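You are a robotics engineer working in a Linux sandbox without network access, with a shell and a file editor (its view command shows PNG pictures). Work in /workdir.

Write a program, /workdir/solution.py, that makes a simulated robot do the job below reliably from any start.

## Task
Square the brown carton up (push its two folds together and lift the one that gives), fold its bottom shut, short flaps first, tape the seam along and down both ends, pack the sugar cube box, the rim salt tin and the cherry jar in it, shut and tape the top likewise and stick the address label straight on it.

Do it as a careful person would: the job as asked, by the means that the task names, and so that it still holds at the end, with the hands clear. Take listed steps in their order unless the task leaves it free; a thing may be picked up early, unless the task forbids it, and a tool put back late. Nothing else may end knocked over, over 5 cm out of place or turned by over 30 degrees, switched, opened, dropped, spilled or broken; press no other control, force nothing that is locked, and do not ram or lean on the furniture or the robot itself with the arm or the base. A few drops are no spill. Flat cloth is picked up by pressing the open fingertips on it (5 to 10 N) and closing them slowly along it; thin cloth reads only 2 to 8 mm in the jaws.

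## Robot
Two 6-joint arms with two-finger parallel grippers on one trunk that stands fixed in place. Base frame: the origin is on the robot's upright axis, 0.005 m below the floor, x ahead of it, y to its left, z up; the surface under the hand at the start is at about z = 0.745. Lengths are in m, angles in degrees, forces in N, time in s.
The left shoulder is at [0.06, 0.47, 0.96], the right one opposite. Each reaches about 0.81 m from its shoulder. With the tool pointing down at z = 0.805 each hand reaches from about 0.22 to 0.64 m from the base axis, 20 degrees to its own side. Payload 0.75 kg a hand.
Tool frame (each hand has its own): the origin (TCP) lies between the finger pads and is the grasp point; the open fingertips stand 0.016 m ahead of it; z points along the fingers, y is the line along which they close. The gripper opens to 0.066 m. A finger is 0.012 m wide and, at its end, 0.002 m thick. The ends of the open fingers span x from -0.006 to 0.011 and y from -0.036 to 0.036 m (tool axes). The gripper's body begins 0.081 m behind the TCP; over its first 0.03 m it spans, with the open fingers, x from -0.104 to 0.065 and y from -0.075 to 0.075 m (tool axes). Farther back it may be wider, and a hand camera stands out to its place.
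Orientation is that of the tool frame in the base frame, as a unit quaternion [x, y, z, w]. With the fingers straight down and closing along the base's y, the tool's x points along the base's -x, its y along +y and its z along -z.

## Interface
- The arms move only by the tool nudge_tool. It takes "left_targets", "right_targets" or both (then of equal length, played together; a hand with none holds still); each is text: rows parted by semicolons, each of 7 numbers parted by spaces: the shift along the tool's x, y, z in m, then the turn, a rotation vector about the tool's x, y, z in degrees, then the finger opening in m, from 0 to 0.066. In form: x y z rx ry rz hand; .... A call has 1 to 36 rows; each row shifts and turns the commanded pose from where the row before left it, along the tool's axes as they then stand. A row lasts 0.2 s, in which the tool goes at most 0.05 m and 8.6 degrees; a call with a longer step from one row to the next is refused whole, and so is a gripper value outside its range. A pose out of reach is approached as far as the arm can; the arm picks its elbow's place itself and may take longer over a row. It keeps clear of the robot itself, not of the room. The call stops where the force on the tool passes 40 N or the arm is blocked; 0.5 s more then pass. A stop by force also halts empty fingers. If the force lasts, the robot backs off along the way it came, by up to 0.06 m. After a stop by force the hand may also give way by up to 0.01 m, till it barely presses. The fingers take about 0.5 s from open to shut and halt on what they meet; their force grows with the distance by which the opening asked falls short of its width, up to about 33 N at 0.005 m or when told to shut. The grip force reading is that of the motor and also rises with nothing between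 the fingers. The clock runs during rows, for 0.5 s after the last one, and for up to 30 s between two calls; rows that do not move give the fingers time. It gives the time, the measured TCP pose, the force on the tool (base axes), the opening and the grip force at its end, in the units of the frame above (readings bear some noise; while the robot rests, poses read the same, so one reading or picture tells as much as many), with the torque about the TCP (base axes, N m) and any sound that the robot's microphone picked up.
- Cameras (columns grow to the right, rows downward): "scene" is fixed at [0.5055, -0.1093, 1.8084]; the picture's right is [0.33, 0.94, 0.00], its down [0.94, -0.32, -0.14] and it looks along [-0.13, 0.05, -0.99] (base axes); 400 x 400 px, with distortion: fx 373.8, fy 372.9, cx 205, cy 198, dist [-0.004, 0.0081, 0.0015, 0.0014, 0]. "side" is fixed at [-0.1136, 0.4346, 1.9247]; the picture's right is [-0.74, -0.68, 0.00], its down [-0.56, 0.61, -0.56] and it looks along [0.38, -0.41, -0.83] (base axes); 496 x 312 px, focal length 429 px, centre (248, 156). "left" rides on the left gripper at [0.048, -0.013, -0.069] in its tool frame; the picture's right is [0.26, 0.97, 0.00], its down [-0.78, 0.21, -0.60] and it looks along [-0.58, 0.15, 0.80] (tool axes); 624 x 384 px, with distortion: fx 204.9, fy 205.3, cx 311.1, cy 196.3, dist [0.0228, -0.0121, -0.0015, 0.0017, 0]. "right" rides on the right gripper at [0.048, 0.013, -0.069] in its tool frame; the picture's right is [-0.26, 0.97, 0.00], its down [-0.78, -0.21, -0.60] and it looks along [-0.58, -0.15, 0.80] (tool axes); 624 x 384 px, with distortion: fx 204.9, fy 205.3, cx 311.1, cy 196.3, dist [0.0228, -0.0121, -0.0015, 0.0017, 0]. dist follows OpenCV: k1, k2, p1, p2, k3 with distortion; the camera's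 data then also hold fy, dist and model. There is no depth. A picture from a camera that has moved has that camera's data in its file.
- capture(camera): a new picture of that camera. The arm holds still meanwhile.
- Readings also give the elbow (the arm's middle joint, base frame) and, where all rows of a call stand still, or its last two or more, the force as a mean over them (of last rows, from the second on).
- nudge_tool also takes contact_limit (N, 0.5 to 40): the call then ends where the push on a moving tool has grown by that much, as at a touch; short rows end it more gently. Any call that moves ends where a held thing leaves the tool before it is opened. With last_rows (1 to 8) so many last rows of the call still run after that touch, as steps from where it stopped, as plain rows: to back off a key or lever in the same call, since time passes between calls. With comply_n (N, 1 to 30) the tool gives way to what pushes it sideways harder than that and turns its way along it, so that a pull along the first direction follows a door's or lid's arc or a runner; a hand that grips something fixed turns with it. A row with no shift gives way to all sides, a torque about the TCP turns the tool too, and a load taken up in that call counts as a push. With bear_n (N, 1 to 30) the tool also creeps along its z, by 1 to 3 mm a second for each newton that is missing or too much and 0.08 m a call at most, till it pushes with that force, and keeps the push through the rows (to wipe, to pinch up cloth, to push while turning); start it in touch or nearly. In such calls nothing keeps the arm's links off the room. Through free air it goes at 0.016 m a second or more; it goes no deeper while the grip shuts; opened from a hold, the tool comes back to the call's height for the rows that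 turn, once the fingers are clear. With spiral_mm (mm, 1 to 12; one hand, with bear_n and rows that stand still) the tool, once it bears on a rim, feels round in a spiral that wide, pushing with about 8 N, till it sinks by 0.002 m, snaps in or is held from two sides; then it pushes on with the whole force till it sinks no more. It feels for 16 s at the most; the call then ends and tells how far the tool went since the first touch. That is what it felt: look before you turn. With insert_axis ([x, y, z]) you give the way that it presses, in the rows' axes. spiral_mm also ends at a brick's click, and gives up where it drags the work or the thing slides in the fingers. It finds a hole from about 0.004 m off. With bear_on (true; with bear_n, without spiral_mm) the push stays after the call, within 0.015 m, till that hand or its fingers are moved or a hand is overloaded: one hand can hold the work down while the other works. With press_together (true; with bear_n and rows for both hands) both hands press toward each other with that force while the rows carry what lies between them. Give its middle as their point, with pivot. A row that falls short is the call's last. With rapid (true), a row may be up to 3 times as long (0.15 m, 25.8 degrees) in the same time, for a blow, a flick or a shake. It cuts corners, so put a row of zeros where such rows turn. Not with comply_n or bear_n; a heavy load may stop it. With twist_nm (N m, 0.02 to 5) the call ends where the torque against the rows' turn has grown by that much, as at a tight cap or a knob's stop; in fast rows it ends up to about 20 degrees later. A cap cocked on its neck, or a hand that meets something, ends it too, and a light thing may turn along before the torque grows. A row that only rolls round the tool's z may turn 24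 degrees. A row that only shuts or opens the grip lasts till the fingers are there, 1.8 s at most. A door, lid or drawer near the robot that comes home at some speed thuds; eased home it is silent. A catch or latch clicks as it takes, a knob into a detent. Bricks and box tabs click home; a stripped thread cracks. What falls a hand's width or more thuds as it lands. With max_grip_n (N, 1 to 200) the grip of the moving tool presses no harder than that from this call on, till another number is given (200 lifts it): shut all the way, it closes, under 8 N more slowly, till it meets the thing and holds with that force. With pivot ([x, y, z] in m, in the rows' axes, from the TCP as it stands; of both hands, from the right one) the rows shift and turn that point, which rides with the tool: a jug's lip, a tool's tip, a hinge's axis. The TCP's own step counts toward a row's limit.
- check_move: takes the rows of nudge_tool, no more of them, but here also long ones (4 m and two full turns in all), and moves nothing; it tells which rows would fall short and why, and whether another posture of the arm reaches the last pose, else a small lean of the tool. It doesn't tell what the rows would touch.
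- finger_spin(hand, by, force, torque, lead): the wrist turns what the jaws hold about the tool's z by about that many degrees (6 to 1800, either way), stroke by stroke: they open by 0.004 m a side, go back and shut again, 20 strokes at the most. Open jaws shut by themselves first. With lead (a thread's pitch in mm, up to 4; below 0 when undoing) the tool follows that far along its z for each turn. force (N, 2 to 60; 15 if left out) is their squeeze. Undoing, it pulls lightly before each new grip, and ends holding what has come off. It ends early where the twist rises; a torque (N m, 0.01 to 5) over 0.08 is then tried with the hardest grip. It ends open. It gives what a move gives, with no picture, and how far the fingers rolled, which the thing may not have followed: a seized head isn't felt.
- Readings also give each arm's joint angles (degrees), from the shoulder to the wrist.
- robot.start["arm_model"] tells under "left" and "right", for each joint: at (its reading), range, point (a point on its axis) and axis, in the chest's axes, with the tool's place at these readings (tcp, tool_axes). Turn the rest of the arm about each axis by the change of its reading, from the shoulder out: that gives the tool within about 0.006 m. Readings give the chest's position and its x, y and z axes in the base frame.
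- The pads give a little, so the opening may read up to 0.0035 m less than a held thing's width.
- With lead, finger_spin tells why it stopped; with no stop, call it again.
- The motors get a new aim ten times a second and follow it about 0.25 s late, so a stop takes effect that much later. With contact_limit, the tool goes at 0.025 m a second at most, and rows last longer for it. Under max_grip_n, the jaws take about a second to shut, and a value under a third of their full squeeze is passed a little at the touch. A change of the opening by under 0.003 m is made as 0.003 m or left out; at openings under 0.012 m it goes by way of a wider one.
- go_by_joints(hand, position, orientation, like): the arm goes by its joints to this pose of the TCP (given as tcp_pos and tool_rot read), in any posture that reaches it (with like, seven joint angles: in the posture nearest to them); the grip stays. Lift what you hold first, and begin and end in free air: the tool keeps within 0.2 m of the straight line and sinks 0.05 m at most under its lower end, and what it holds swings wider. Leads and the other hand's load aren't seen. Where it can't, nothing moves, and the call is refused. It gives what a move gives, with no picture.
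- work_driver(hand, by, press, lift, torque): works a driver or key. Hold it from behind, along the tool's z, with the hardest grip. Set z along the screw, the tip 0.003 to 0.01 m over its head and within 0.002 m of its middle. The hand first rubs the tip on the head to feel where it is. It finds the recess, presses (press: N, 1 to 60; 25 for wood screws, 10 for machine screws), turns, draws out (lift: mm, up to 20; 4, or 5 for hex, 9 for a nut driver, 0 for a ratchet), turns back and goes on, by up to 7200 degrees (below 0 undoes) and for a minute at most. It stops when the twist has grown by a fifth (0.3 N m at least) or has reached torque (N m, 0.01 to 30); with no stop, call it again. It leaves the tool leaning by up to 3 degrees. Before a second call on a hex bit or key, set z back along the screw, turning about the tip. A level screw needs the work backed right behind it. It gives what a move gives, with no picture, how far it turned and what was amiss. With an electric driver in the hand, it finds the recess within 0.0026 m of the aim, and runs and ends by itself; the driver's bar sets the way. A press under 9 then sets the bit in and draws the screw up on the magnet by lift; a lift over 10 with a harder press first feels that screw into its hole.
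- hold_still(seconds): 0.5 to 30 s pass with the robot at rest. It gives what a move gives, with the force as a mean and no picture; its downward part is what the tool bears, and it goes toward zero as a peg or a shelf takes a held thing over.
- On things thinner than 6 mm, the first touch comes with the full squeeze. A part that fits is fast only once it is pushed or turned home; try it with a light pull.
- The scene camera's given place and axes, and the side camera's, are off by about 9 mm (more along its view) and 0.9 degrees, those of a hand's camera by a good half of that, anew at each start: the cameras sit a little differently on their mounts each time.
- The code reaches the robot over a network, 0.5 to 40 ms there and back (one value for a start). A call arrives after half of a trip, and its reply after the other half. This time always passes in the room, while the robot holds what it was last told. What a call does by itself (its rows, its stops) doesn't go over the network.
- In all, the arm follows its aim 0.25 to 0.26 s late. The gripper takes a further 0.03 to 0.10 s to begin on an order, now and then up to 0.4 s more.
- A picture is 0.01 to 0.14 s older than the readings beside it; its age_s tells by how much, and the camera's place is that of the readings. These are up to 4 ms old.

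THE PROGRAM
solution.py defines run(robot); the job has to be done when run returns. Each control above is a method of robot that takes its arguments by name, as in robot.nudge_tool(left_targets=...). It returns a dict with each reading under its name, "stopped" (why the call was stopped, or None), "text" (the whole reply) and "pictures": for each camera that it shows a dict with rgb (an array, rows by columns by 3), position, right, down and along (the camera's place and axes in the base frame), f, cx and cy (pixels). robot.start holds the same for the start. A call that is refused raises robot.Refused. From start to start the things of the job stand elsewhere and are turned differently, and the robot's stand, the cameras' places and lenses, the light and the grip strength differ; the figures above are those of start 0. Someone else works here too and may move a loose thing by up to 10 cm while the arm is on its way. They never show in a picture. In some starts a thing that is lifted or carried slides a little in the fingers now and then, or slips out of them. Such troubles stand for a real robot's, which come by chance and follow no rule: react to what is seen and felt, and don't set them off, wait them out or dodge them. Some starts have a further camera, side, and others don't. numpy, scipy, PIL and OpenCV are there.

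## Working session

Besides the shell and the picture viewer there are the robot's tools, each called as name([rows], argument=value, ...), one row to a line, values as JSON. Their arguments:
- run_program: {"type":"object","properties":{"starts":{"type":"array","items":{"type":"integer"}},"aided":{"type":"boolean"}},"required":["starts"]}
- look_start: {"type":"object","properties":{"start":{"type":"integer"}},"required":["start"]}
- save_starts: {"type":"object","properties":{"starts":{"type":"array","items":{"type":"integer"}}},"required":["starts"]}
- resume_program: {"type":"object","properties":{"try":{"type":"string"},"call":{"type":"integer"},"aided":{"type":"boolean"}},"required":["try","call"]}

Start 0 reads:
time_s: 0.0
left_tcp_pos: [0.3456, 0.0767, 1.0338]
left_tool_rot: [0.001, 1.0, 0.005, -0.005]
left_wrist_force: [-0.2, -0.4, 0.0]
left_ft_torque: [-0.03, -0.03, -0.01]
left_grip_width: 0.0661
left_gripper_force: 0.1
left_joint angles: [54.0, 27.5, 0.0, 55.8, 0.1, 97.5, 53.9]
left_elbow: [0.1728, 0.315, 1.199]
right_tcp_pos: [0.3592, -0.2152, 1.06]
right_tool_rot: [0.0, 1.0, -0.004, -0.004]
right_wrist_force: [-0.2, 0.5, -0.8]
right_ft_torque: [0.04, -0.02, 0.01]
right_grip_width: 0.0661
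right_gripper_force: 0.0
right_joint angles: [40.5, 7.0, 0.0, 81.2, -0.1, 92.5, 40.4]
right_elbow: [0.1331, -0.4081, 1.25]
chest position: [-0.0, -0.0, 0.9599]
chest axes: [[1.0, -0.0002, 0.0], [0.0002, 1.0, 0.0], [0.0, 0.0, 1.0]]
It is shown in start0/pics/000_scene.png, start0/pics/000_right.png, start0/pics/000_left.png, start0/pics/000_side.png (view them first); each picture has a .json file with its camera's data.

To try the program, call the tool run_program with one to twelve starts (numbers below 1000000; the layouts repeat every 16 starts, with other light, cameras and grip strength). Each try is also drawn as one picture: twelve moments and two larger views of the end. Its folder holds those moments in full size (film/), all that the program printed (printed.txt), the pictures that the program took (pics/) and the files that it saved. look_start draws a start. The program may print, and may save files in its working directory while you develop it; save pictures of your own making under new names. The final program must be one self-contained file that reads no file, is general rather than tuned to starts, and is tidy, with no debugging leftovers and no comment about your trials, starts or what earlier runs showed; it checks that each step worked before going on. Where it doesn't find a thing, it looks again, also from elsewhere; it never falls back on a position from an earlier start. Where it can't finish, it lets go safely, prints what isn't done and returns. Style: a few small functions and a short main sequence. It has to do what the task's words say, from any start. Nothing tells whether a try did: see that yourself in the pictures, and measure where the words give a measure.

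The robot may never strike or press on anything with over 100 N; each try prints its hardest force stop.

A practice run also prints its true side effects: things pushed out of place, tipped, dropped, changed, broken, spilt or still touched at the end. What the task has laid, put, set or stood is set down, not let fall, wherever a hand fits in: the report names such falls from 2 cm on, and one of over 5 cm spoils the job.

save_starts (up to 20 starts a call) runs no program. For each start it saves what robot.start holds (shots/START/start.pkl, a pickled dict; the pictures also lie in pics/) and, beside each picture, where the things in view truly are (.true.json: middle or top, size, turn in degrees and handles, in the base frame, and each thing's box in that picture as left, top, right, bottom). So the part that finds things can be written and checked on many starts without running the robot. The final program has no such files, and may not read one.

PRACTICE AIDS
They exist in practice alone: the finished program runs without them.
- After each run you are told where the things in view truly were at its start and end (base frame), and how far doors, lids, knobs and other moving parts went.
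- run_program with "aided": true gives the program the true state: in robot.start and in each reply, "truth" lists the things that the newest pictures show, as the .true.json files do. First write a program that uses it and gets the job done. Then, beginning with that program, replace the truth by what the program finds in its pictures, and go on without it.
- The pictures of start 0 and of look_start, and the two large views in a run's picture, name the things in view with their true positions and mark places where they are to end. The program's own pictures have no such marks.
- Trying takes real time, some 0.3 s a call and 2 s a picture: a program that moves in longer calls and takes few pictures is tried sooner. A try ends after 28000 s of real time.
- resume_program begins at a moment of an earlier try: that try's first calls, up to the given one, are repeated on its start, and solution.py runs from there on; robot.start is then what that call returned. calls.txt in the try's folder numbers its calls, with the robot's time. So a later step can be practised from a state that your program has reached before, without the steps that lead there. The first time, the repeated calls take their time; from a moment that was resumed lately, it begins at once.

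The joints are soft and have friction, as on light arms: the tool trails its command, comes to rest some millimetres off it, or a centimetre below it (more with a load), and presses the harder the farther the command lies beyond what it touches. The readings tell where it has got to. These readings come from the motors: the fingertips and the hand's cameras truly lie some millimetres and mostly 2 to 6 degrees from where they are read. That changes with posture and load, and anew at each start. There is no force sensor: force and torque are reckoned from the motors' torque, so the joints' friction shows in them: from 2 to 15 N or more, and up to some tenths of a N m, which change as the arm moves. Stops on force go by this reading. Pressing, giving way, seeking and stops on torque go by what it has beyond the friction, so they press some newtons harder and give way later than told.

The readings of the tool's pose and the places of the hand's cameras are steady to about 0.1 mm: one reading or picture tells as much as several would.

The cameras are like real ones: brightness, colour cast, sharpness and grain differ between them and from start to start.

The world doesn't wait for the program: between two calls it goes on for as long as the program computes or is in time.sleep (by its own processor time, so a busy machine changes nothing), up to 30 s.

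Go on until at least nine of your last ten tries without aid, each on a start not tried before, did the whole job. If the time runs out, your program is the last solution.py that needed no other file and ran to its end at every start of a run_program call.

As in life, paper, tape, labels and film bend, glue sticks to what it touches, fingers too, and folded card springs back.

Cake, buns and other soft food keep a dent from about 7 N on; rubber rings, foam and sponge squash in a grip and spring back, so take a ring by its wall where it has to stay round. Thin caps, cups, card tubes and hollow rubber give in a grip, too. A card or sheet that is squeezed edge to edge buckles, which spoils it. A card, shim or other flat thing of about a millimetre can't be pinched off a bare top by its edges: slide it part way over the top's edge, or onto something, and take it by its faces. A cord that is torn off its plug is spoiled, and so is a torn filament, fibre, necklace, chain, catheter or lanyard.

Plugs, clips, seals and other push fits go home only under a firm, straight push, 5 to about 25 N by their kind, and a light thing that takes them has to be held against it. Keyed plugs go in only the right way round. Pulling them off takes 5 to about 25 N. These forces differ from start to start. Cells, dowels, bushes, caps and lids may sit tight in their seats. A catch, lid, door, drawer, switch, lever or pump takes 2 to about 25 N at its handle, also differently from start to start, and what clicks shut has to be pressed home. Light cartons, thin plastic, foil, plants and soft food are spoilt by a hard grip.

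```bash
cd /workdir; ls -laR . | head -50; nproc; free -g; python3 -c "import sys; print(sys.version)"; pip list 2>/dev/null | head -80
```

```text
.:
total 16
drwxr-xr-x  4 agent agent 4096 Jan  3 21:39 .
drwxr-xr-x 22 root  root  4096 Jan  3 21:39 ..
drwxr-xr-x  2 agent agent 4096 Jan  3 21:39 pics
drwxr-xr-x  3 agent agent 4096 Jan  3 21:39 start0

./pics:
total 8
drwxr-xr-x 2 agent agent 4096 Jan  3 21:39 .
drwxr-xr-x 4 agent agent 4096 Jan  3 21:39 ..

./start0:
total 12
drwxr-xr-x 3 agent agent 4096 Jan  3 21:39 .
drwxr-xr-x 4 agent agent 4096 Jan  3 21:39 ..
drwxr-xr-x 2 agent agent 4096 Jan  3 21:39 pics

./start0/pics:
total 1208
drwxr-xr-x 2 agent agent   4096 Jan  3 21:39 .
drwxr-xr-x 3 agent agent   4096 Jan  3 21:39 ..
-rw-r--r-- 1 agent agent    273 Jan  1  1970 000_left.json
-rw-r--r-- 1 agent agent 366821 Jan  1  1970 000_left.png
-rw-r--r-- 1 agent agent    277 Jan  1  1970 000_right.json
-rw-r--r-- 1 agent agent 327323 Jan  1  1970 000_right.png
-rw-r--r-- 1 agent agent    275 Jan  1  1970 000_scene.json
-rw-r--r-- 1 agent agent 259064 Jan  1  1970 000_scene.png
-rw-r--r-- 1 agent agent    200 Jan  1  1970 000_side.json
-rw-r--r-- 1 agent agent 250240 Jan  1  1970 000_side.png
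2
               total        used        free      shared  buff/cache   available
Mem:               3           0           3           0           0           3
Swap:              0           0           0
3.13.15 (main, Aug  5 2026, 12:25:43) [GCC 15.3.0]
```

View /workdir/start0/pics/000_scene.png

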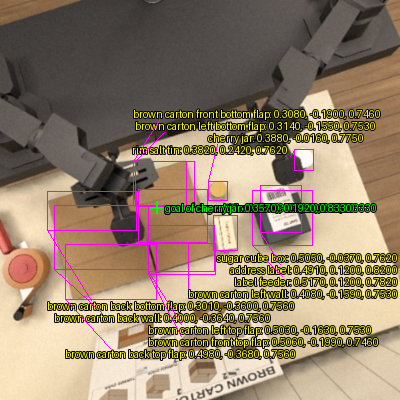

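View /workdir/start0/pics/000_side.png

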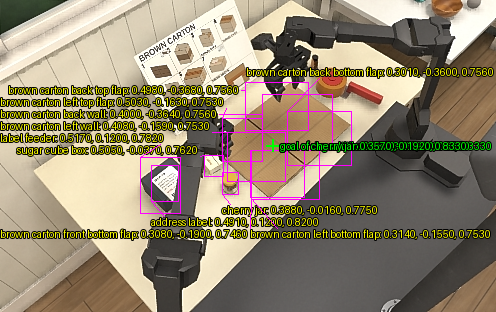

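View /workdir/start0/pics/000_left.png

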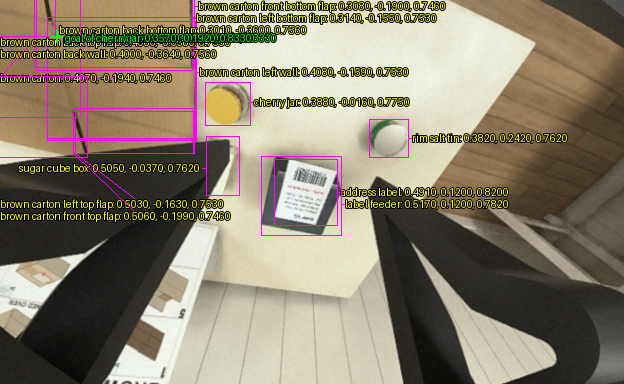

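View /workdir/start0/pics/000_right.png

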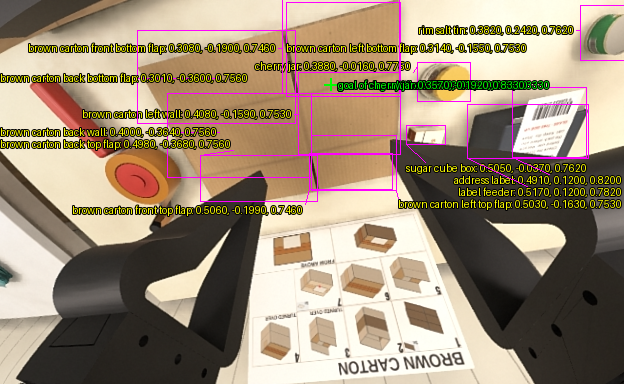

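save_starts(starts=[0,1,2,3,4,5,6,7,8,9,10,11,12,13,14,15])

```text
shots/0: start.pkl, pics/000_scene.true.json, pics/000_right.true.json, pics/000_left.true.json, pics/000_side.true.json
shots/1: start.pkl, pics/000_scene.true.json, pics/000_right.true.json, pics/000_left.true.json, pics/000_side.true.json
shots/2: start.pkl, pics/000_scene.true.json, pics/000_right.true.json, pics/000_left.true.json, pics/000_side.true.json
shots/3: start.pkl, pics/000_scene.true.json, pics/000_right.true.json, pics/000_left.true.json, pics/000_side.true.json
shots/4: start.pkl, pics/000_scene.true.json, pics/000_right.true.json, pics/000_left.true.json, pics/000_side.true.json
shots/5: start.pkl, pics/000_scene.true.json, pics/000_right.true.json, pics/000_left.true.json, pics/000_side.true.json
shots/6: start.pkl, pics/000_scene.true.json, pics/000_right.true.json, pics/000_left.true.json, pics/000_side.true.json
shots/7: start.pkl, pics/000_scene.true.json, pics/000_right.true.json, pics/000_left.true.json, pics/000_side.true.json
shots/8: start.pkl, pics/000_scene.true.json, pics/000_right.true.json, pics/000_left.true.json, pics/000_side.true.json
shots/9: start.pkl, pics/000_scene.true.json, pics/000_right.true.json, pics/000_left.true.json, pics/000_side.true.json
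shots/10: start.pkl, pics/000_scene.true.json, pics/000_right.true.json, pics/000_left.true.json, pics/000_side.true.json
shots/11: start.pkl, pics/000_scene.true.json, pics/000_right.true.json, pics/000_left.true.json, pics/000_side.true.json
shots/12: start.pkl, pics/000_scene.true.json, pics/000_right.true.json, pics/000_left.true.json, pics/000_side.true.json
shots/13: start.pkl, pics/000_scene.true.json, pics/000_right.true.json, pics/000_left.true.json, pics/000_side.true.json
shots/14: start.pkl, pics/000_scene.true.json, pics/000_right.true.json, pics/000_left.true.json, pics/000_side.true.json
shots/15: start.pkl, pics/000_scene.true.json, pics/000_right.true.json, pics/000_left.true.json, pics/000_side.true.json
```

look_start(start=0)

```text
time_s: 0.0
left_tcp_pos: [0.3456, 0.0767, 1.0338]
left_tool_rot: [0.001, 1.0, 0.005, -0.005]
left_wrist_force: [-0.2, -0.4, 0.0]
left_ft_torque: [-0.03, -0.03, -0.01]
left_grip_width: 0.0661
left_gripper_force: 0.1
left_joint angles: [54.0, 27.5, 0.0, 55.8, 0.1, 97.5, 53.9]
left_elbow: [0.1728, 0.315, 1.199]
right_tcp_pos: [0.3592, -0.2152, 1.06]
right_tool_rot: [0.0, 1.0, -0.004, -0.004]
right_wrist_force: [-0.2, 0.5, -0.8]
right_ft_torque: [0.04, -0.02, 0.01]
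right_grip_width: 0.0661
right_gripper_force: 0.0
right_joint angles: [40.5, 7.0, 0.0, 81.2, -0.1, 92.5, 40.4]
right_elbow: [0.1331, -0.4081, 1.25]
chest position: [-0.0, -0.0, 0.9599]
chest axes: [[1.0, -0.0002, 0.0], [0.0002, 1.0, 0.0], [0.0, 0.0, 1.0]]
pictures: runs/002_start0/pics/000_scene.png, runs/002_start0/pics/000_right.png, runs/002_start0/pics/000_left.png, runs/002_start0/pics/000_side.png
```

```bash
cd /workdir; ls -la shots/0 shots/0/pics; cat shots/0/pics/000_scene.true.json; echo; cat shots/0/pics/000_scene.json; python3 -c "
import pickle
d=pickle.load(open('shots/0/start.pkl','rb'))
for k,v in d.items():
    if k=='pictures':
        for c,p in v.items(): print(c,{a:(b if a!='rgb' else b.shape) for a,b in p.items()})
    else: print(k,repr(v))
"
```

```text
shots/0:
total 2344
drwxr-xr-x  3 agent agent    4096 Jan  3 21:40 .
drwxr-xr-x 18 agent agent    4096 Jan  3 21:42 ..
drwxr-xr-x  2 agent agent    4096 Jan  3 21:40 pics
-rw-r--r--  1 agent agent 2387355 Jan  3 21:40 start.pkl

shots/0/pics:
total 1156
drwxr-xr-x 2 agent agent   4096 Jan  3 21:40 .
drwxr-xr-x 3 agent agent   4096 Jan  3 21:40 ..
-rw-r--r-- 1 agent agent    273 Jan  1  1970 000_left.json
-rw-r--r-- 1 agent agent 352024 Jan  1  1970 000_left.png
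-rw-r--r-- 1 agent agent   3121 Jan  1  1970 000_left.true.json
-rw-r--r-- 1 agent agent    277 Jan  1  1970 000_right.json
-rw-r--r-- 1 agent agent 308726 Jan  1  1970 000_right.png
-rw-r--r-- 1 agent agent   3095 Jan  1  1970 000_right.true.json
-rw-r--r-- 1 agent agent    275 Jan  1  1970 000_scene.json
-rw-r--r-- 1 agent agent 241209 Jan  1  1970 000_scene.png
-rw-r--r-- 1 agent agent   3105 Jan  1  1970 000_scene.true.json
-rw-r--r-- 1 agent agent    200 Jan  1  1970 000_side.json
-rw-r--r-- 1 agent agent 233964 Jan  1  1970 000_side.png
-rw-r--r-- 1 agent agent   3048 Jan  1  1970 000_side.true.json
{"time_s": 0.0, "things": [{"name": "brown carton", "centre": [0.407, -0.194, 0.746], "size": [0.24, 0.111, 0.004], "yaw": -92.0, "tilt": 0, "foot_top_z": [0.745, 0.748]}, {"name": "sugar cube box", "centre": [0.505, -0.037, 0.762], "size": [0.09, 0.05, 0.034], "yaw": -11.0, "tilt": 0, "foot_top_z": [0.745, 0.779], "box": [213, 215, 237, 250]}, {"name": "brown carton inside", "top": [0.357, -0.192, 0.833], "size": [0.228, 0.158], "yaw": -92.0}, {"name": "rim salt tin", "centre": [0.382, 0.242, 0.762], "size": [0.054, 0.054, 0.034], "yaw": -99.0, "tilt": 0, "foot_top_z": [0.745, 0.779], "box": [294, 149, 313, 170]}, {"name": "cherry jar", "centre": [0.388, -0.016, 0.775], "size": [0.05, 0.048, 0.06], "yaw": -57.0, "tilt": 0, "foot_top_z": [0.745, 0.805], "box": [208, 181, 227, 200]}, {"name": "address label", "centre": [0.491, 0.12, 0.82], "size": [0.076, 0.114, 0.0], "yaw": -92.0, "tilt": 0, "foot_top_z": [0.819, 0.821], "box": [260, 185, 301, 232]}, {"name": "label feeder", "centre": [0.517, 0.12, 0.782], "size": [0.12, 0.118, 0.075], "yaw": -92.0, "tilt": 0, "foot_top_z": [0.745, 0.82], "box": [252, 190, 312, 245]}, {"name": "brown carton left bottom flap", "centre":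 [0.314, -0.155, 0.753], "handles": [[0.278, -0.181, 0.754]], "moves": "turns", "axis": [-0.04, -1.0, 0.03], "pivot": [0.357, -0.157, 0.753], "now": 0.0, "shut_open": [90.0, 0.0], "box": [135, 161, 194, 206]}, {"name": "brown carton left wall", "centre": [0.408, -0.159, 0.753], "moves": "turns", "axis": [-1.0, 0.04, 0.0], "pivot": [0.405, -0.244, 0.755], "now": 2.0, "shut_open": [90.0, 0.0], "box": [138, 189, 207, 242]}, {"name": "brown carton front bottom flap", "centre": [0.308, -0.19, 0.746], "handles": [[0.275, -0.15, 0.746]], "moves": "turns", "axis": [0.04, 1.0, 0.0], "pivot": [0.351, -0.192, 0.746], "now": 0.0, "shut_open": [90.0, 0.0], "box": [133, 161, 186, 205]}, {"name": "brown carton back bottom flap", "centre": [0.301, -0.36, 0.756], "handles": [[0.264, -0.397, 0.756]], "moves": "turns", "axis": [-0.04, -1.0, 0.0], "pivot": [0.344, -0.362, 0.756], "now": 0.0, "shut_open": [90.0, 0.0], "box": [47, 191, 136, 230]}, {"name": "brown carton back wall", "centre": [0.4, -0.364, 0.756], "moves": "turns", "axis": [-1.0, 0.04, 0.0], "pivot": [0.394, -0.484, 0.754], "now": 178.0, "shut_open": [90.0, 0.0], "box": [54, 205, 148, 269]}, {"name": "brown carton left top flap", "centre": [0.503, -0.163, 0.753], "handles": [[0.538, -0.165, 0.753]], "moves": "turns", "axis": [0.04, 1.0, -0.03], "pivot": [0.46, -0.161, 0.753], "now": 0.0, "shut_open": [90.0, 0.0], "box": [148, 225, 214, 271]}, {"name": "brown carton front top flap", "centre": [0.506, -0.199, 0.746], "handles": [[0.54, -0.2, 0.746]], "moves": "turns", "axis": [-0.04, -1.0, 0.0], "pivot": [0.463, -0.197, 0.746], "now": 0.0, "shut_open": [90.0, 0.0], "box": [148, 243, 215, 274]}, {"name": "brown carton back top flap", "centre": [0.498, -0.368, 0.756], "handles": [[0.533, -0.37, 0.756]], "moves": "turns", "axis": [0.04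, 1.0, 0.0], "pivot": [0.455, -0.366, 0.756], "now": 0.0, "shut_open": [90.0, 0.0], "box": [65, 244, 156, 299]}]}
{"position": [0.5055, -0.1093, 1.8084], "right": [0.3281, 0.9447, 0.0], "down": [0.9354, -0.3248, -0.1398], "along": [-0.1321, 0.0459, -0.9902], "f": 373.8, "cx": 205.0, "cy": 198.0, "fy": 372.9, "dist": [-0.004, 0.0081, 0.0015, 0.0014, 0], "model": "radial", "age_s": 0.049}stopped None
text 'time_s: 0.0\nleft_tcp_pos: [0.3456, 0.0767, 1.0338]\nleft_tool_rot: [0.001, 1.0, 0.005, -0.005]\nleft_wrist_force: [-0.2, -0.4, 0.0]\nleft_ft_torque: [-0.03, -0.03, -0.01]\nleft_grip_width: 0.0661\nleft_gripper_force: 0.1\nleft_joint angles: [54.0, 27.5, 0.0, 55.8, 0.1, 97.5, 53.9]\nleft_elbow: [0.1728, 0.315, 1.199]\nright_tcp_pos: [0.3592, -0.2152, 1.06]\nright_tool_rot: [0.0, 1.0, -0.004, -0.004]\nright_wrist_force: [-0.2, 0.5, -0.8]\nright_ft_torque: [0.04, -0.02, 0.01]\nright_grip_width: 0.0661\nright_gripper_force: 0.0\nright_joint angles: [40.5, 7.0, 0.0, 81.2, -0.1, 92.5, 40.4]\nright_elbow: [0.1331, -0.4081, 1.25]\nchest position: [-0.0, -0.0, 0.9599]\nchest axes: [[1.0, -0.0002, 0.0], [0.0002, 1.0, 0.0], [0.0, 0.0, 1.0]]'
time_s 0.0
left_tcp_pos [0.3456, 0.0767, 1.0338]
left_tool_rot [0.001, 1.0, 0.005, -0.005]
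left_wrist_force [-0.2, -0.4, 0.0]
left_ft_torque [-0.03, -0.03, -0.01]
left_grip_width 0.0661
left_gripper_force 0.1
left_joint angles [54.0, 27.5, 0.0, 55.8, 0.1, 97.5, 53.9]
left_elbow [0.1728, 0.315, 1.199]
right_tcp_pos [0.3592, -0.2152, 1.06]
right_tool_rot [0.0, 1.0, -0.004, -0.004]
right_wrist_force [-0.2, 0.5, -0.8]
right_ft_torque [0.04, -0.02, 0.01]
right_grip_width 0.0661
right_gripper_force 0.0
right_joint angles [40.5, 7.0, 0.0, 81.2, -0.1, 92.5, 40.4]
right_elbow [0.1331, -0.4081, 1.25]
chest position [-0.0, -0.0, 0.9599]
chest axes [[1.0, -0.0002, 0.0], [0.0002, 1.0, 0.0], [0.0, 0.0, 1.0]]
scene {'position': array([ 0.5055, -0.1093,  1.8084]), 'right': array([0.3281, 0.9447, 0.    ]), 'down': array([ 0.9354, -0.3248, -0.1398]), 'along': array([-0.1321,  0.0459, -0.9902]), 'f': 373.8, 'cx': 205.0, 'cy': 198.0, 'fy': 372.9, 'dist': array([-0.004 ,  0.0081,  0.0015,  0.0014,  0.    ]), 'model': 'radial', 'age_s': 0.049, 'rgb': (400, 400, 3)}
right {'position': array([ 0.3106, -0.2025,  1.13  ]), 'right': array([ 0.2565,  0.9665, -0.0113]), 'down': array([ 0.7798, -0.2001,  0.5931]), 'along': array([ 0.571 , -0.1609, -0.8051]), 'f': 204.9, 'cx': 311.1, 'cy': 196.3, 'fy': 205.3, 'dist': array([ 0.0228, -0.0121, -0.0015,  0.0017,  0.    ]), 'model': 'radial', 'age_s': 0.021, 'rgb': (384, 624, 3)}
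left {'position': array([0.2982, 0.0622, 1.1033]), 'right': array([-0.2545,  0.967 ,  0.012 ]), 'down': array([0.7812, 0.1983, 0.5919]), 'along': array([ 0.5701,  0.16  , -0.8059]), 'f': 204.9, 'cx': 311.1, 'cy': 196.3, 'fy': 205.3, 'dist': array([ 0.0228, -0.0121, -0.0015,  0.0017,  0.    ]), 'model': 'radial', 'age_s': 0.027, 'rgb': (384, 624, 3)}
side {'position': array([-0.1136,  0.4346,  1.9247]), 'right': array([-0.7378, -0.6751,  0.    ]), 'down': array([-0.5589,  0.6108, -0.5608]), 'along': array([ 0.3786, -0.4138, -0.8279]), 'f': 428.6, 'cx': 248.0, 'cy': 156.0, 'age_s': 0.033, 'rgb': (312, 496, 3)}
arm_model {'left': {'at': [53.99, 27.48, 0.0, 55.84, 0.13, 97.55, 53.9], 'range': [[-175.0, 175.0], [-104.0, 70.0], [0.0, 0.0], [2.0, 178.0], [-175.0, 175.0], [-105.0, 126.0], [-175.0, 175.0]], 'point': [[0.06, 0.47, -0.048], [0.06, 0.47, 0.0], [0.06, 0.47, 0.0], [0.1725, 0.3153, 0.2387], [0.2893, 0.1546, 0.262], [0.3477, 0.0743, 0.2736], [0.3465, 0.0754, 0.1689]], 'axis': [[0.0, 0.0, -1.0], [0.8089, 0.588, 0.0], [0.0, 0.0, 0.0], [0.8089, 0.588, 0.0], [-0.584, 0.8034, -0.1164], [0.809, 0.5878, -0.0023], [0.0107, -0.0108, 0.9999]], 'slides': [False, False, False, False, False, False, False], 'tcp': [0.3456, 0.0764, 0.0739], 'tool_axes': [[-1.0, 0.0009, 0.01], [0.001, 0.9999, 0.0108], [-0.0099, 0.0108, -0.9999]]}, 'right': {'at': [40.46, 7.01, 0.0, 81.22, -0.06, 92.5, 40.43], 'range': [[-175.0, 175.0], [-104.0, 70.0], [0.0, 0.0], [2.0, 178.0], [-175.0, 175.0], [-105.0, 126.0], [-175.0, 175.0]], 'point': [[0.06, -0.47, -0.0481], [0.06, -0.47, 0.0], [0.06, -0.47, 0.0], [0.1328, -0.4079, 0.2905], [0.2849, -0.2781, 0.2967], [0.361, -0.2133, 0.2997], [0.36, -0.2142, 0.195]], 'axis': [[0.0, 0.0, 1.0], [-0.649, 0.7608, 0.0], [0.0, 0.0, 0.0], [-0.649, 0.7608, 0.0], [0.7605, 0.6487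, 0.0309], [-0.6489, 0.7608, -0.001], [-0.009, -0.0091, -0.9999]], 'slides': [False, False, False, False, False, False, False], 'tcp': [0.3592, -0.2151, 0.1], 'tool_axes': [[-1.0, 0.0003, 0.0082], [0.0002, 1.0, -0.0091], [-0.0082, -0.0091, -0.9999]]}}
```

```bash
cd /workdir; mkdir -p tmp; cat > montage.py <<'E'
import sys, cv2, numpy as np
def montage(paths, out, cols, scale=1.0):
    ims=[cv2.imread(p) if isinstance(p,str) else p for p in paths]
    ims=[cv2.resize(i,None,fx=scale,fy=scale,interpolation=cv2.INTER_CUBIC) for i in ims]
    h=max(i.shape[0] for i in ims); w=max(i.shape[1] for i in ims)
    rows=(len(ims)+cols-1)//cols
    M=np.zeros((rows*h,cols*w,3),np.uint8)
    for k,i in enumerate(ims):
        r,c=divmod(k,cols); M[r*h:r*h+i.shape[0],c*w:c*w+i.shape[1]]=i
    cv2.imwrite(out,M)
if __name__=='__main__':
    montage(sys.argv[4:],sys.argv[1],int(sys.argv[2]),float(sys.argv[3]))
E
python3 montage.py tmp/m.png 4 1.2 $(for i in $(seq 0 15); do echo shots/$i/pics/000_scene.png; done)
python3 montage.py tmp/m2.png 1 2.5 shots/0/pics/000_right.png
python3 - <<'E'
import json,glob
for s in range(16):
    T={}
    for f in glob.glob(f'/workdir/shots/{s}/pics/*.true.json'):
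        for t in json.load(open(f))['things']: T[t['name']]=t
    print(s)
    for n,t in T.items():
        if 'flap' in n or 'wall' in n: continue
        print('   ',n,t.get('centre',t.get('top')),t['size'],t['yaw'])
E
```

```text
0
    brown carton [0.407, -0.194, 0.746] [0.24, 0.111, 0.004] -92.0
    sugar cube box [0.505, -0.037, 0.762] [0.09, 0.05, 0.034] -11.0
    brown carton inside [0.357, -0.192, 0.833] [0.228, 0.158] -92.0
    rim salt tin [0.382, 0.242, 0.762] [0.054, 0.054, 0.034] -99.0
    cherry jar [0.388, -0.016, 0.775] [0.05, 0.048, 0.06] -57.0
    address label [0.491, 0.12, 0.82] [0.076, 0.114, 0.0] -92.0
    label feeder [0.517, 0.12, 0.782] [0.12, 0.118, 0.075] -92.0
1
    brown carton [0.339, -0.181, 0.737] [0.24, 0.111, 0.004] -87.0
    sugar cube box [0.223, 0.058, 0.752] [0.09, 0.05, 0.034] -87.0
    brown carton inside [0.29, -0.184, 0.824] [0.228, 0.158] -87.0
    rim salt tin [0.376, 0.214, 0.752] [0.054, 0.054, 0.034] -84.0
    cherry jar [0.233, 0.195, 0.765] [0.05, 0.048, 0.06] 18.0
    address label [0.431, 0.098, 0.811] [0.076, 0.114, 0.0] -87.0
    label feeder [0.457, 0.1, 0.773] [0.12, 0.118, 0.075] -87.0
2
    brown carton [0.353, -0.16, 0.743] [0.24, 0.111, 0.004] -89.0
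    sugar cube box [0.475, 0.249, 0.759] [0.09, 0.05, 0.034] -107.0
    brown carton inside [0.304, -0.162, 0.83] [0.228, 0.158] -89.0
    rim salt tin [0.427, 0.068, 0.759] [0.054, 0.054, 0.034] 107.0
    cherry jar [0.583, 0.188, 0.772] [0.05, 0.048, 0.06] 15.0
    address label [0.606, 0.046, 0.817] [0.076, 0.114, 0.0] -130.0
    label feeder [0.626, 0.029, 0.779] [0.12, 0.118, 0.075] -130.0
    red tape gun [0.537, -0.555, 0.771] [0.307, 0.125, 0.058] -7.0
3
    brown carton [0.374, -0.162, 0.748] [0.24, 0.111, 0.004] -68.0
    sugar cube box [0.329, 0.062, 0.763] [0.09, 0.05, 0.034] 62.0
    brown carton inside [0.328, -0.18, 0.835] [0.228, 0.158] -68.0
    rim salt tin [0.456, 0.11, 0.763] [0.054, 0.054, 0.034] 39.0
    cherry jar [0.566, 0.241, 0.776] [0.05, 0.048, 0.06] 96.0
    address label [0.573, 0.068, 0.821] [0.076, 0.114, 0.0] -73.0
    label feeder [0.597, 0.076, 0.784] [0.12, 0.118, 0.075] -73.0
4
    brown carton [0.401, -0.137, 0.744] [0.24, 0.111, 0.004] -88.0
    sugar cube box [0.337, 0.19, 0.759] [0.09, 0.05, 0.034] 132.0
    brown carton inside [0.352, -0.139, 0.831] [0.228, 0.158] -88.0
    rim salt tin [0.296, 0.061, 0.759] [0.054, 0.054, 0.034] 123.0
    cherry jar [0.429, 0.044, 0.772] [0.05, 0.048, 0.06] 159.0
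    address label [0.541, 0.134, 0.817] [0.076, 0.114, 0.0] -113.0
    label feeder [0.565, 0.123, 0.78] [0.12, 0.118, 0.075] -113.0
5
    brown carton [0.485, -0.222, 0.734] [0.24, 0.111, 0.004] -89.0
    sugar cube box [0.289, -0.013, 0.749] [0.09, 0.05, 0.034] -69.0
    brown carton inside [0.436, -0.223, 0.821] [0.228, 0.158] -89.0
    rim salt tin [0.437, 0.182, 0.749] [0.054, 0.054, 0.034] 88.0
    cherry jar [0.337, 0.171, 0.762] [0.05, 0.048, 0.06] -63.0
    address label [0.566, 0.072, 0.808] [0.076, 0.114, 0.0] -69.0
    label feeder [0.59, 0.082, 0.77] [0.12, 0.118, 0.075] -69.0
    leaflet [0.766, -0.254, 0.865] [0.42, 0.193, 0.265] -86.0
6
    brown carton [0.332, -0.089, 0.746] [0.24, 0.111, 0.004] -99.0
    sugar cube box [0.272, 0.153, 0.761] [0.09, 0.05, 0.034] -134.0
    brown carton inside [0.283, -0.082, 0.833] [0.228, 0.158] -99.0
    rim salt tin [0.368, 0.335, 0.761] [0.054, 0.054, 0.034] 2.0
    cherry jar [0.362, 0.087, 0.774] [0.05, 0.048, 0.06] 25.0
    address label [0.496, 0.126, 0.82] [0.076, 0.114, 0.0] -114.0
    label feeder [0.519, 0.116, 0.782] [0.12, 0.118, 0.075] -114.0
    leaflet [0.622, -0.214, 0.877] [0.42, 0.193, 0.265] -96.0
7
    brown carton [0.382, -0.078, 0.748] [0.24, 0.111, 0.004] -95.0
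    sugar cube box [0.458, 0.107, 0.763] [0.09, 0.05, 0.034] 32.0
    brown carton inside [0.332, -0.073, 0.835] [0.228, 0.158] -95.0
    rim salt tin [0.45, 0.222, 0.763] [0.054, 0.054, 0.034] 19.0
    cherry jar [0.562, 0.022, 0.776] [0.05, 0.048, 0.06] -137.0
    address label [0.658, 0.152, 0.821] [0.076, 0.114, 0.0] -132.0
    label feeder [0.678, 0.135, 0.784] [0.12, 0.118, 0.075] -132.0
    leaflet [0.763, -0.361, 0.879] [0.42, 0.193, 0.265] -106.0
8
    brown carton [0.444, -0.218, 0.738] [0.24, 0.111, 0.004] -76.0
    sugar cube box [0.275, 0.048, 0.753] [0.09, 0.05, 0.034] 111.0
    brown carton inside [0.396, -0.23, 0.825] [0.228, 0.158] -76.0
    rim salt tin [0.368, 0.016, 0.753] [0.054, 0.054, 0.034] 179.0
    cherry jar [0.333, 0.168, 0.766] [0.05, 0.048, 0.06] -142.0
    address label [0.481, 0.074, 0.811] [0.076, 0.114, 0.0] -76.0
    label feeder [0.506, 0.08, 0.774] [0.12, 0.118, 0.075] -76.0
9
    brown carton [0.25, -0.17, 0.741] [0.24, 0.111, 0.004] -92.0
    sugar cube box [0.351, 0.035, 0.756] [0.09, 0.05, 0.034] -36.0
    brown carton inside [0.201, -0.169, 0.828] [0.228, 0.158] -92.0
    rim salt tin [0.323, 0.247, 0.756] [0.054, 0.054, 0.034] 69.0
    cherry jar [0.349, 0.159, 0.769] [0.05, 0.048, 0.06] 45.0
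    address label [0.489, 0.055, 0.814] [0.076, 0.114, 0.0] -91.0
    label feeder [0.515, 0.055, 0.777] [0.12, 0.118, 0.075] -91.0
10
    brown carton [0.295, -0.142, 0.735] [0.24, 0.111, 0.004] -73.0
    sugar cube box [0.253, 0.182, 0.75] [0.09, 0.05, 0.034] -98.0
    brown carton inside [0.248, -0.157, 0.822] [0.228, 0.158] -73.0
    rim salt tin [0.28, 0.069, 0.75] [0.054, 0.054, 0.034] -123.0
    cherry jar [0.341, 0.259, 0.763] [0.05, 0.048, 0.06] -133.0
    address label [0.433, 0.078, 0.808] [0.076, 0.114, 0.0] -85.0
    label feeder [0.459, 0.081, 0.771] [0.12, 0.118, 0.075] -85.0
11
    brown carton [0.422, -0.202, 0.742] [0.24, 0.111, 0.004] -116.0
    sugar cube box [0.411, 0.032, 0.757] [0.09, 0.05, 0.034] 36.0
    brown carton inside [0.377, -0.18, 0.829] [0.228, 0.158] -116.0
    rim salt tin [0.476, 0.147, 0.757] [0.054, 0.054, 0.034] 161.0
    cherry jar [0.373, 0.178, 0.77] [0.05, 0.048, 0.06] -94.0
    address label [0.576, 0.119, 0.815] [0.076, 0.114, 0.0] -118.0
    label feeder [0.599, 0.107, 0.778] [0.12, 0.118, 0.075] -118.0
12
    brown carton [0.382, -0.264, 0.747] [0.24, 0.111, 0.004] -102.0
    sugar cube box [0.381, 0.129, 0.762] [0.09, 0.05, 0.034] -148.0
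    brown carton inside [0.334, -0.254, 0.834] [0.228, 0.158] -102.0
    rim salt tin [0.513, 0.12, 0.762] [0.054, 0.054, 0.034] 7.0
    cherry jar [0.453, 0.032, 0.775] [0.05, 0.048, 0.06] 77.0
    address label [0.54, -0.016, 0.82] [0.076, 0.114, 0.0] -102.0
    label feeder [0.566, -0.021, 0.783] [0.12, 0.118, 0.075] -102.0
    leaflet [0.736, -0.424, 0.878] [0.42, 0.193, 0.265] -102.0
13
    brown carton [0.393, -0.155, 0.737] [0.24, 0.111, 0.004] -94.0
    sugar cube box [0.305, 0.096, 0.752] [0.09, 0.05, 0.034] -94.0
    brown carton inside [0.344, -0.152, 0.823] [0.228, 0.158] -94.0
    rim salt tin [0.392, 0.019, 0.752] [0.054, 0.054, 0.034] 4.0
    cherry jar [0.341, 0.19, 0.765] [0.05, 0.048, 0.06] -159.0
    address label [0.516, 0.112, 0.81] [0.076, 0.114, 0.0] -94.0
    label feeder [0.542, 0.111, 0.772] [0.12, 0.118, 0.075] -94.0
14
    brown carton [0.339, -0.093, 0.738] [0.24, 0.111, 0.004] -91.0
    sugar cube box [0.24, 0.155, 0.753] [0.09, 0.05, 0.034] -91.0
    brown carton inside [0.289, -0.092, 0.824] [0.228, 0.158] -91.0
    rim salt tin [0.388, 0.073, 0.753] [0.054, 0.054, 0.034] -108.0
    cherry jar [0.471, 0.057, 0.766] [0.05, 0.048, 0.06] 162.0
    address label [0.451, 0.179, 0.811] [0.076, 0.114, 0.0] -91.0
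    label feeder [0.477, 0.179, 0.773] [0.12, 0.118, 0.075] -91.0
15
    brown carton [0.3, -0.109, 0.733] [0.24, 0.111, 0.004] -97.0
    sugar cube box [0.459, 0.177, 0.748] [0.09, 0.05, 0.034] 112.0
    brown carton inside [0.251, -0.103, 0.819] [0.228, 0.158] -97.0
    rim salt tin [0.473, 0.035, 0.748] [0.054, 0.054, 0.034] -62.0
    cherry jar [0.317, 0.14, 0.761] [0.05, 0.048, 0.06] 146.0
    address label [0.563, 0.171, 0.806] [0.076, 0.114, 0.0] -109.0
    label feeder [0.588, 0.162, 0.768] [0.12, 0.118, 0.075] -109.0
```

View /workdir/tmp/m.png

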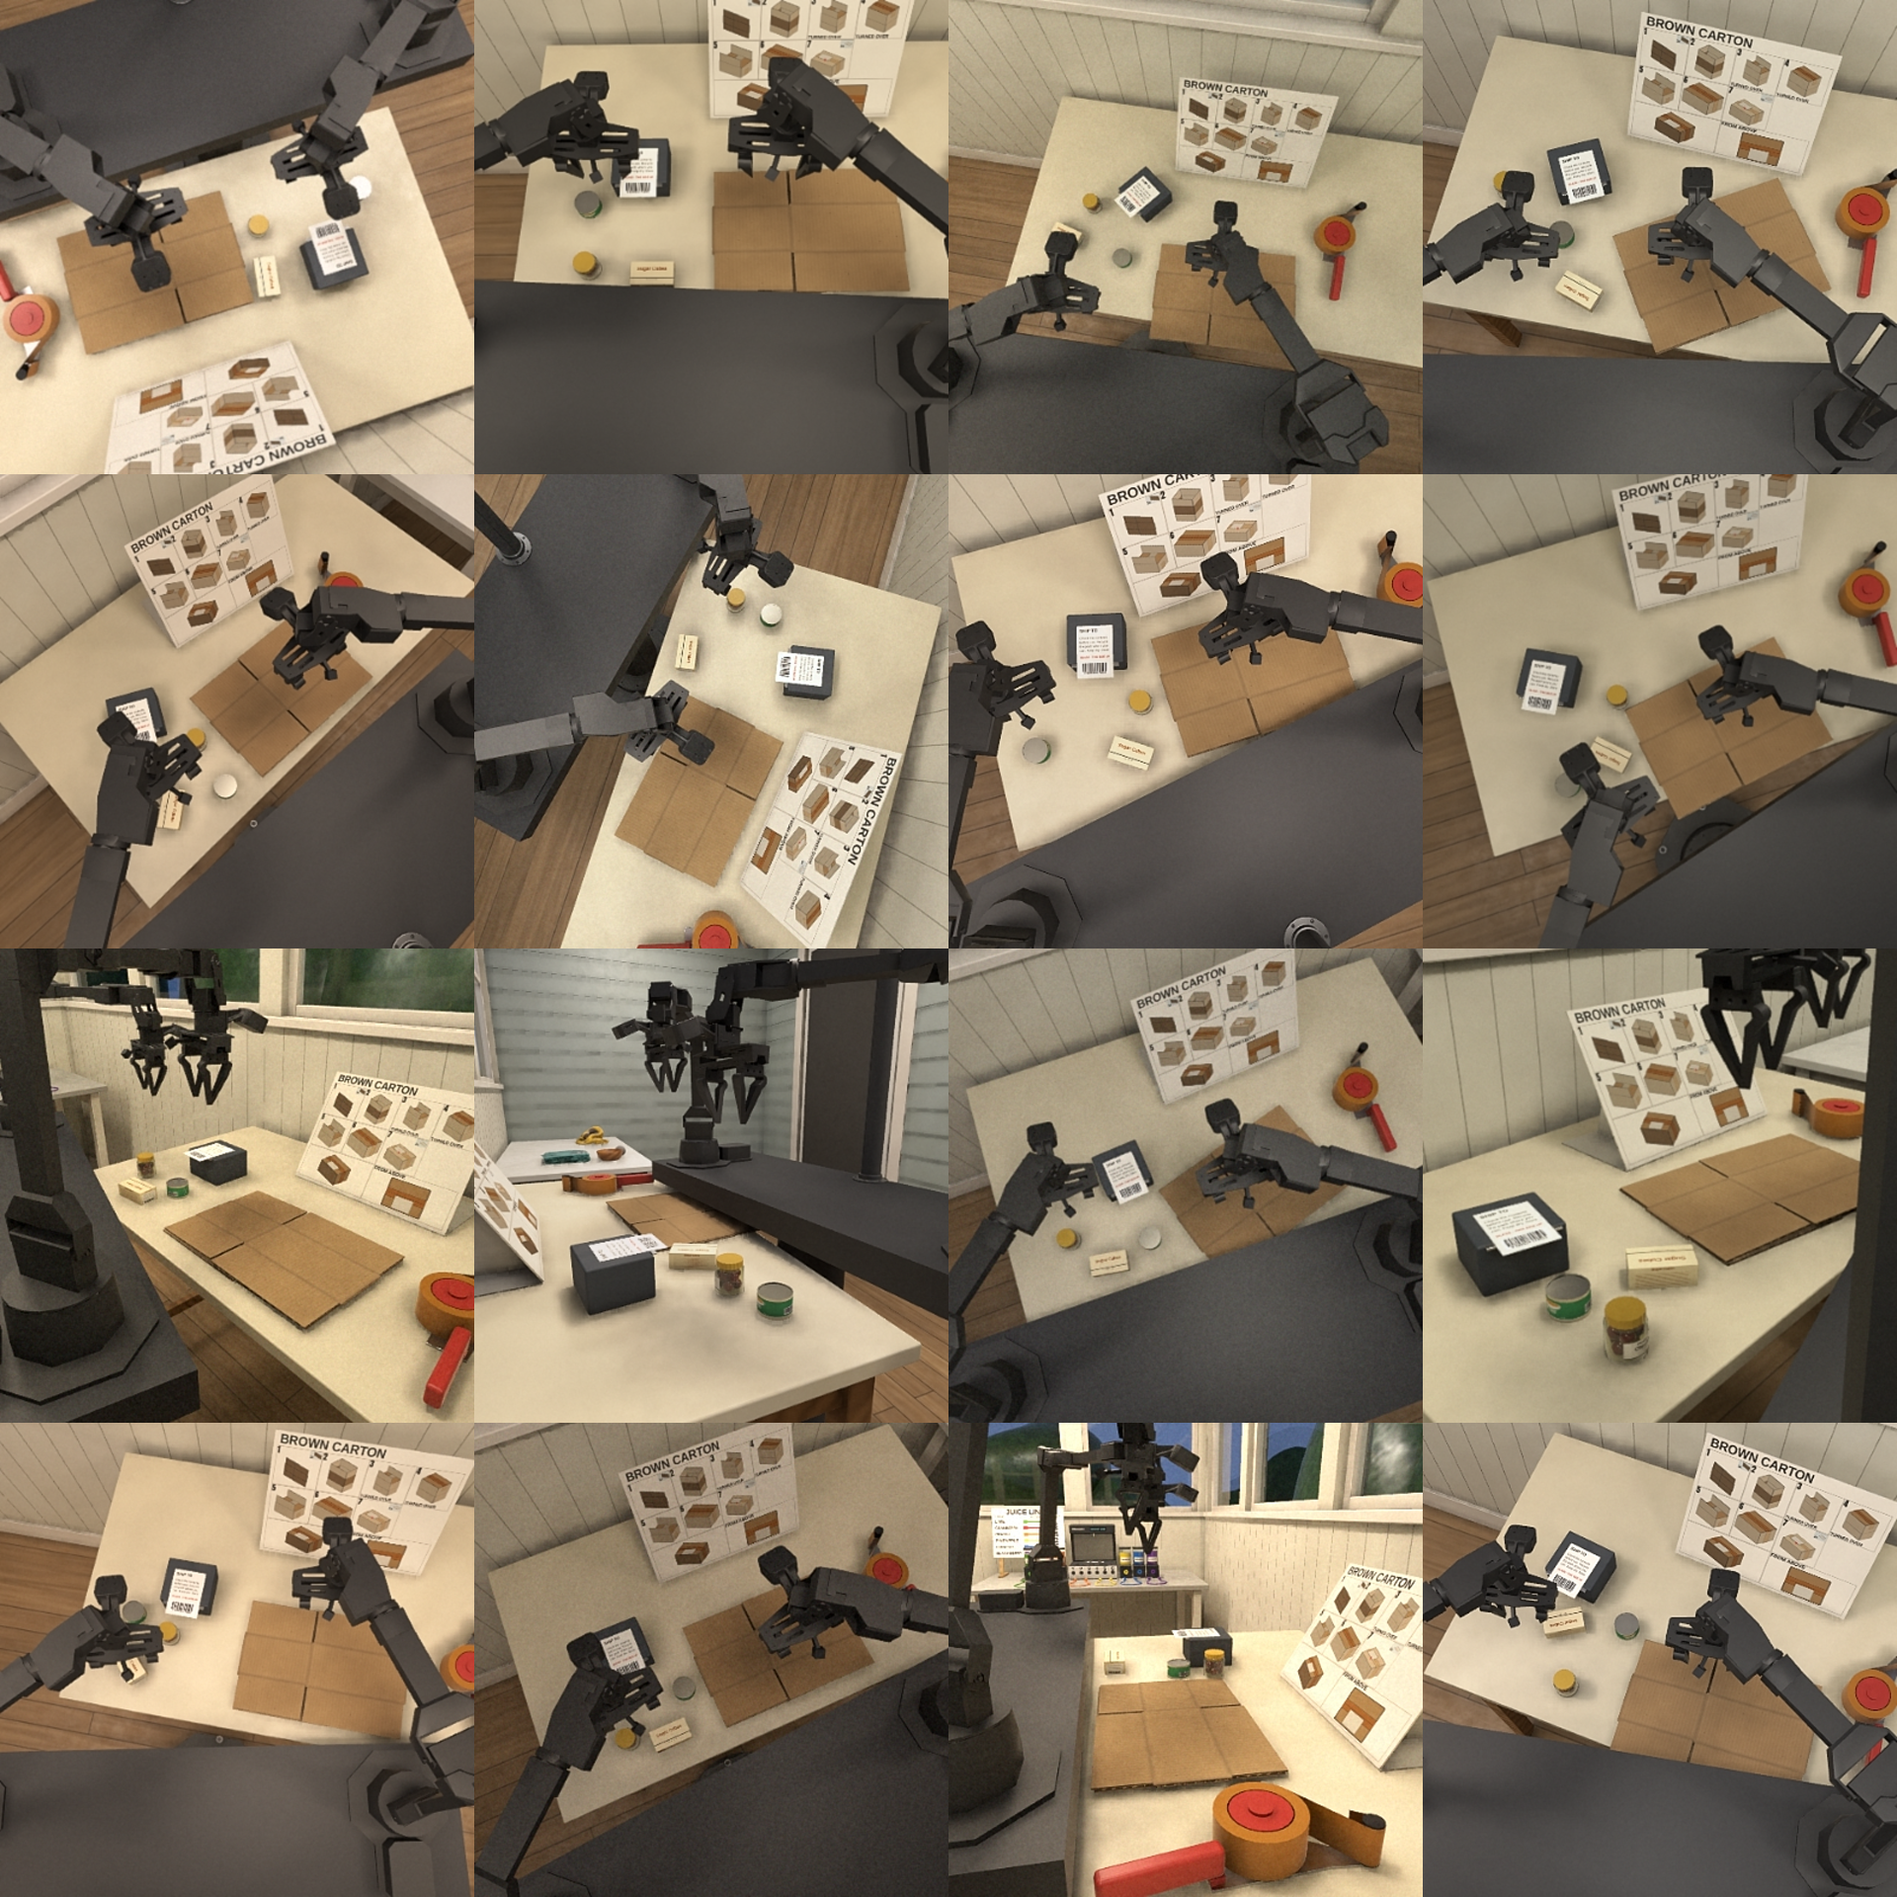

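View /workdir/tmp/m2.png

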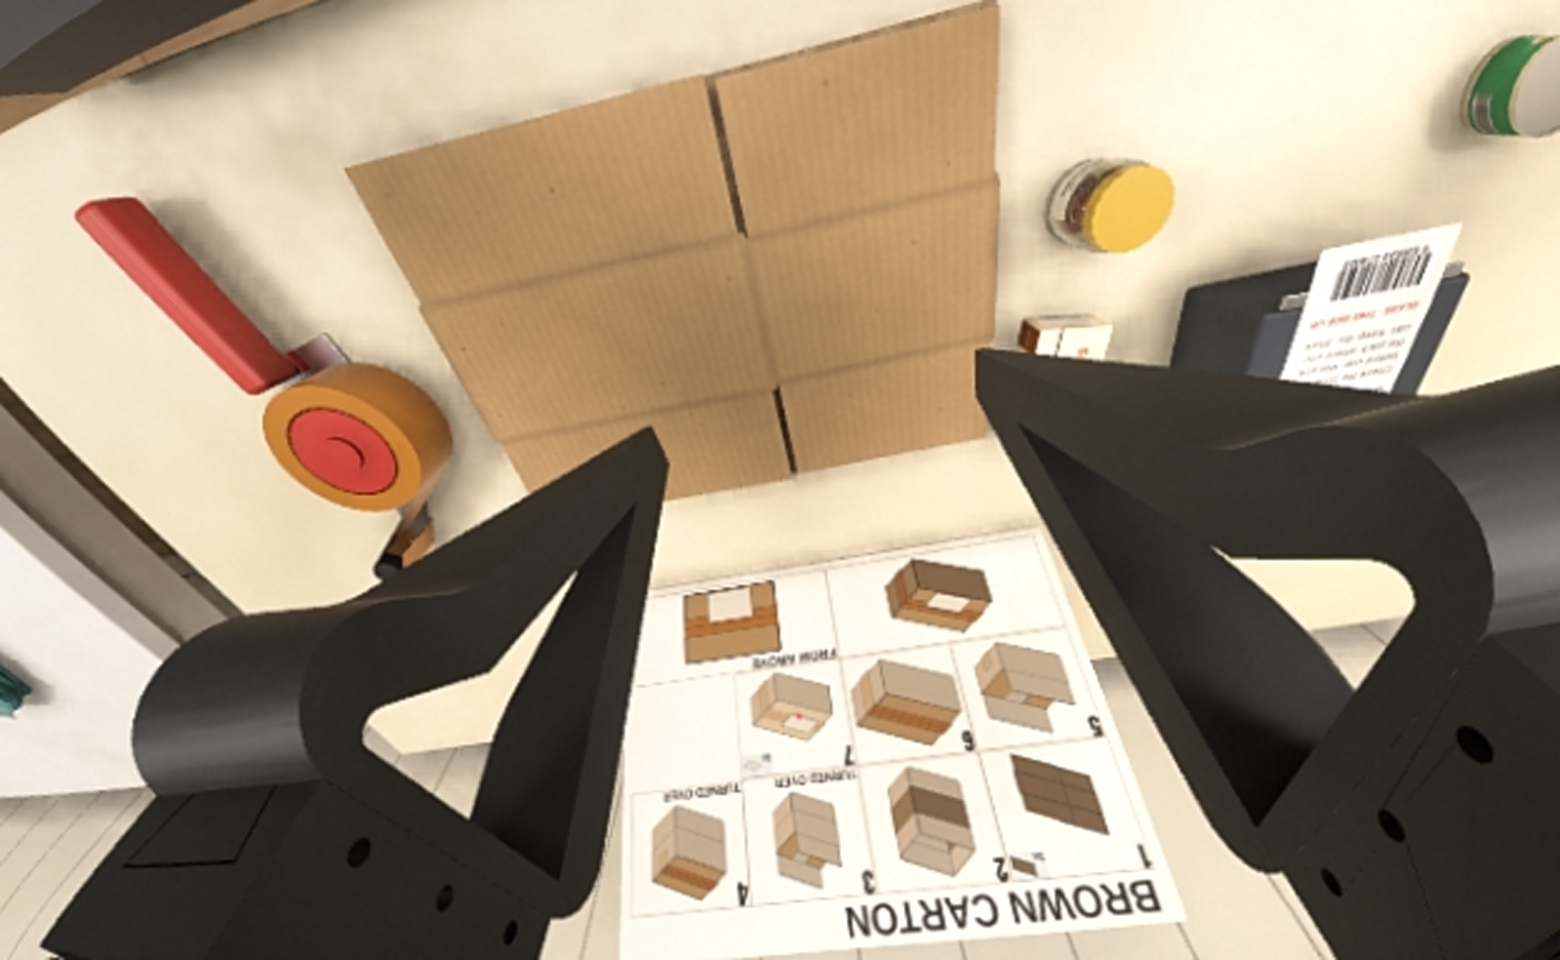

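```bash
cd /workdir; python3 - <<'E'
import json,glob,pickle
seen={}
for s in range(16):
    for f in glob.glob(f'/workdir/shots/{s}/pics/*.true.json'):
        for t in json.load(open(f))['things']:
            if t['name'] not in seen:
                seen[t['name']]=1
                if 'carton' not in t['name'] or 'right' in t['name']: print(s,t)
    d=pickle.load(open(f'shots/{s}/start.pkl','rb'))
    print(s,'side' in d,d['chest position'],d['left_tcp_pos'],d['right_tcp_pos'],d['scene']['position'],d['scene']['f'],d['left']['f'],d['arm_model']['left']['point'][1], d['left']['rgb'].shape)
print(list(seen))
E
```

```text
0 {'name': 'sugar cube box', 'centre': [0.505, -0.037, 0.762], 'size': [0.09, 0.05, 0.034], 'yaw': -11.0, 'tilt': 0, 'foot_top_z': [0.745, 0.779], 'box': [204, 155, 223, 176]}
0 {'name': 'rim salt tin', 'centre': [0.382, 0.242, 0.762], 'size': [0.054, 0.054, 0.034], 'yaw': -99.0, 'tilt': 0, 'foot_top_z': [0.745, 0.779]}
0 {'name': 'cherry jar', 'centre': [0.388, -0.016, 0.775], 'size': [0.05, 0.048, 0.06], 'yaw': -57.0, 'tilt': 0, 'foot_top_z': [0.745, 0.805], 'box': [222, 172, 238, 194]}
0 {'name': 'address label', 'centre': [0.491, 0.12, 0.82], 'size': [0.076, 0.114, 0.0], 'yaw': -92.0, 'tilt': 0, 'foot_top_z': [0.819, 0.821], 'box': [151, 165, 178, 201]}
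0 {'name': 'label feeder', 'centre': [0.517, 0.12, 0.782], 'size': [0.12, 0.118, 0.075], 'yaw': -92.0, 'tilt': 0, 'foot_top_z': [0.745, 0.82], 'box': [140, 157, 180, 213]}Traceback (most recent call last):
  File "<stdin>", line 10, in <module>
KeyError: 'scene'
```

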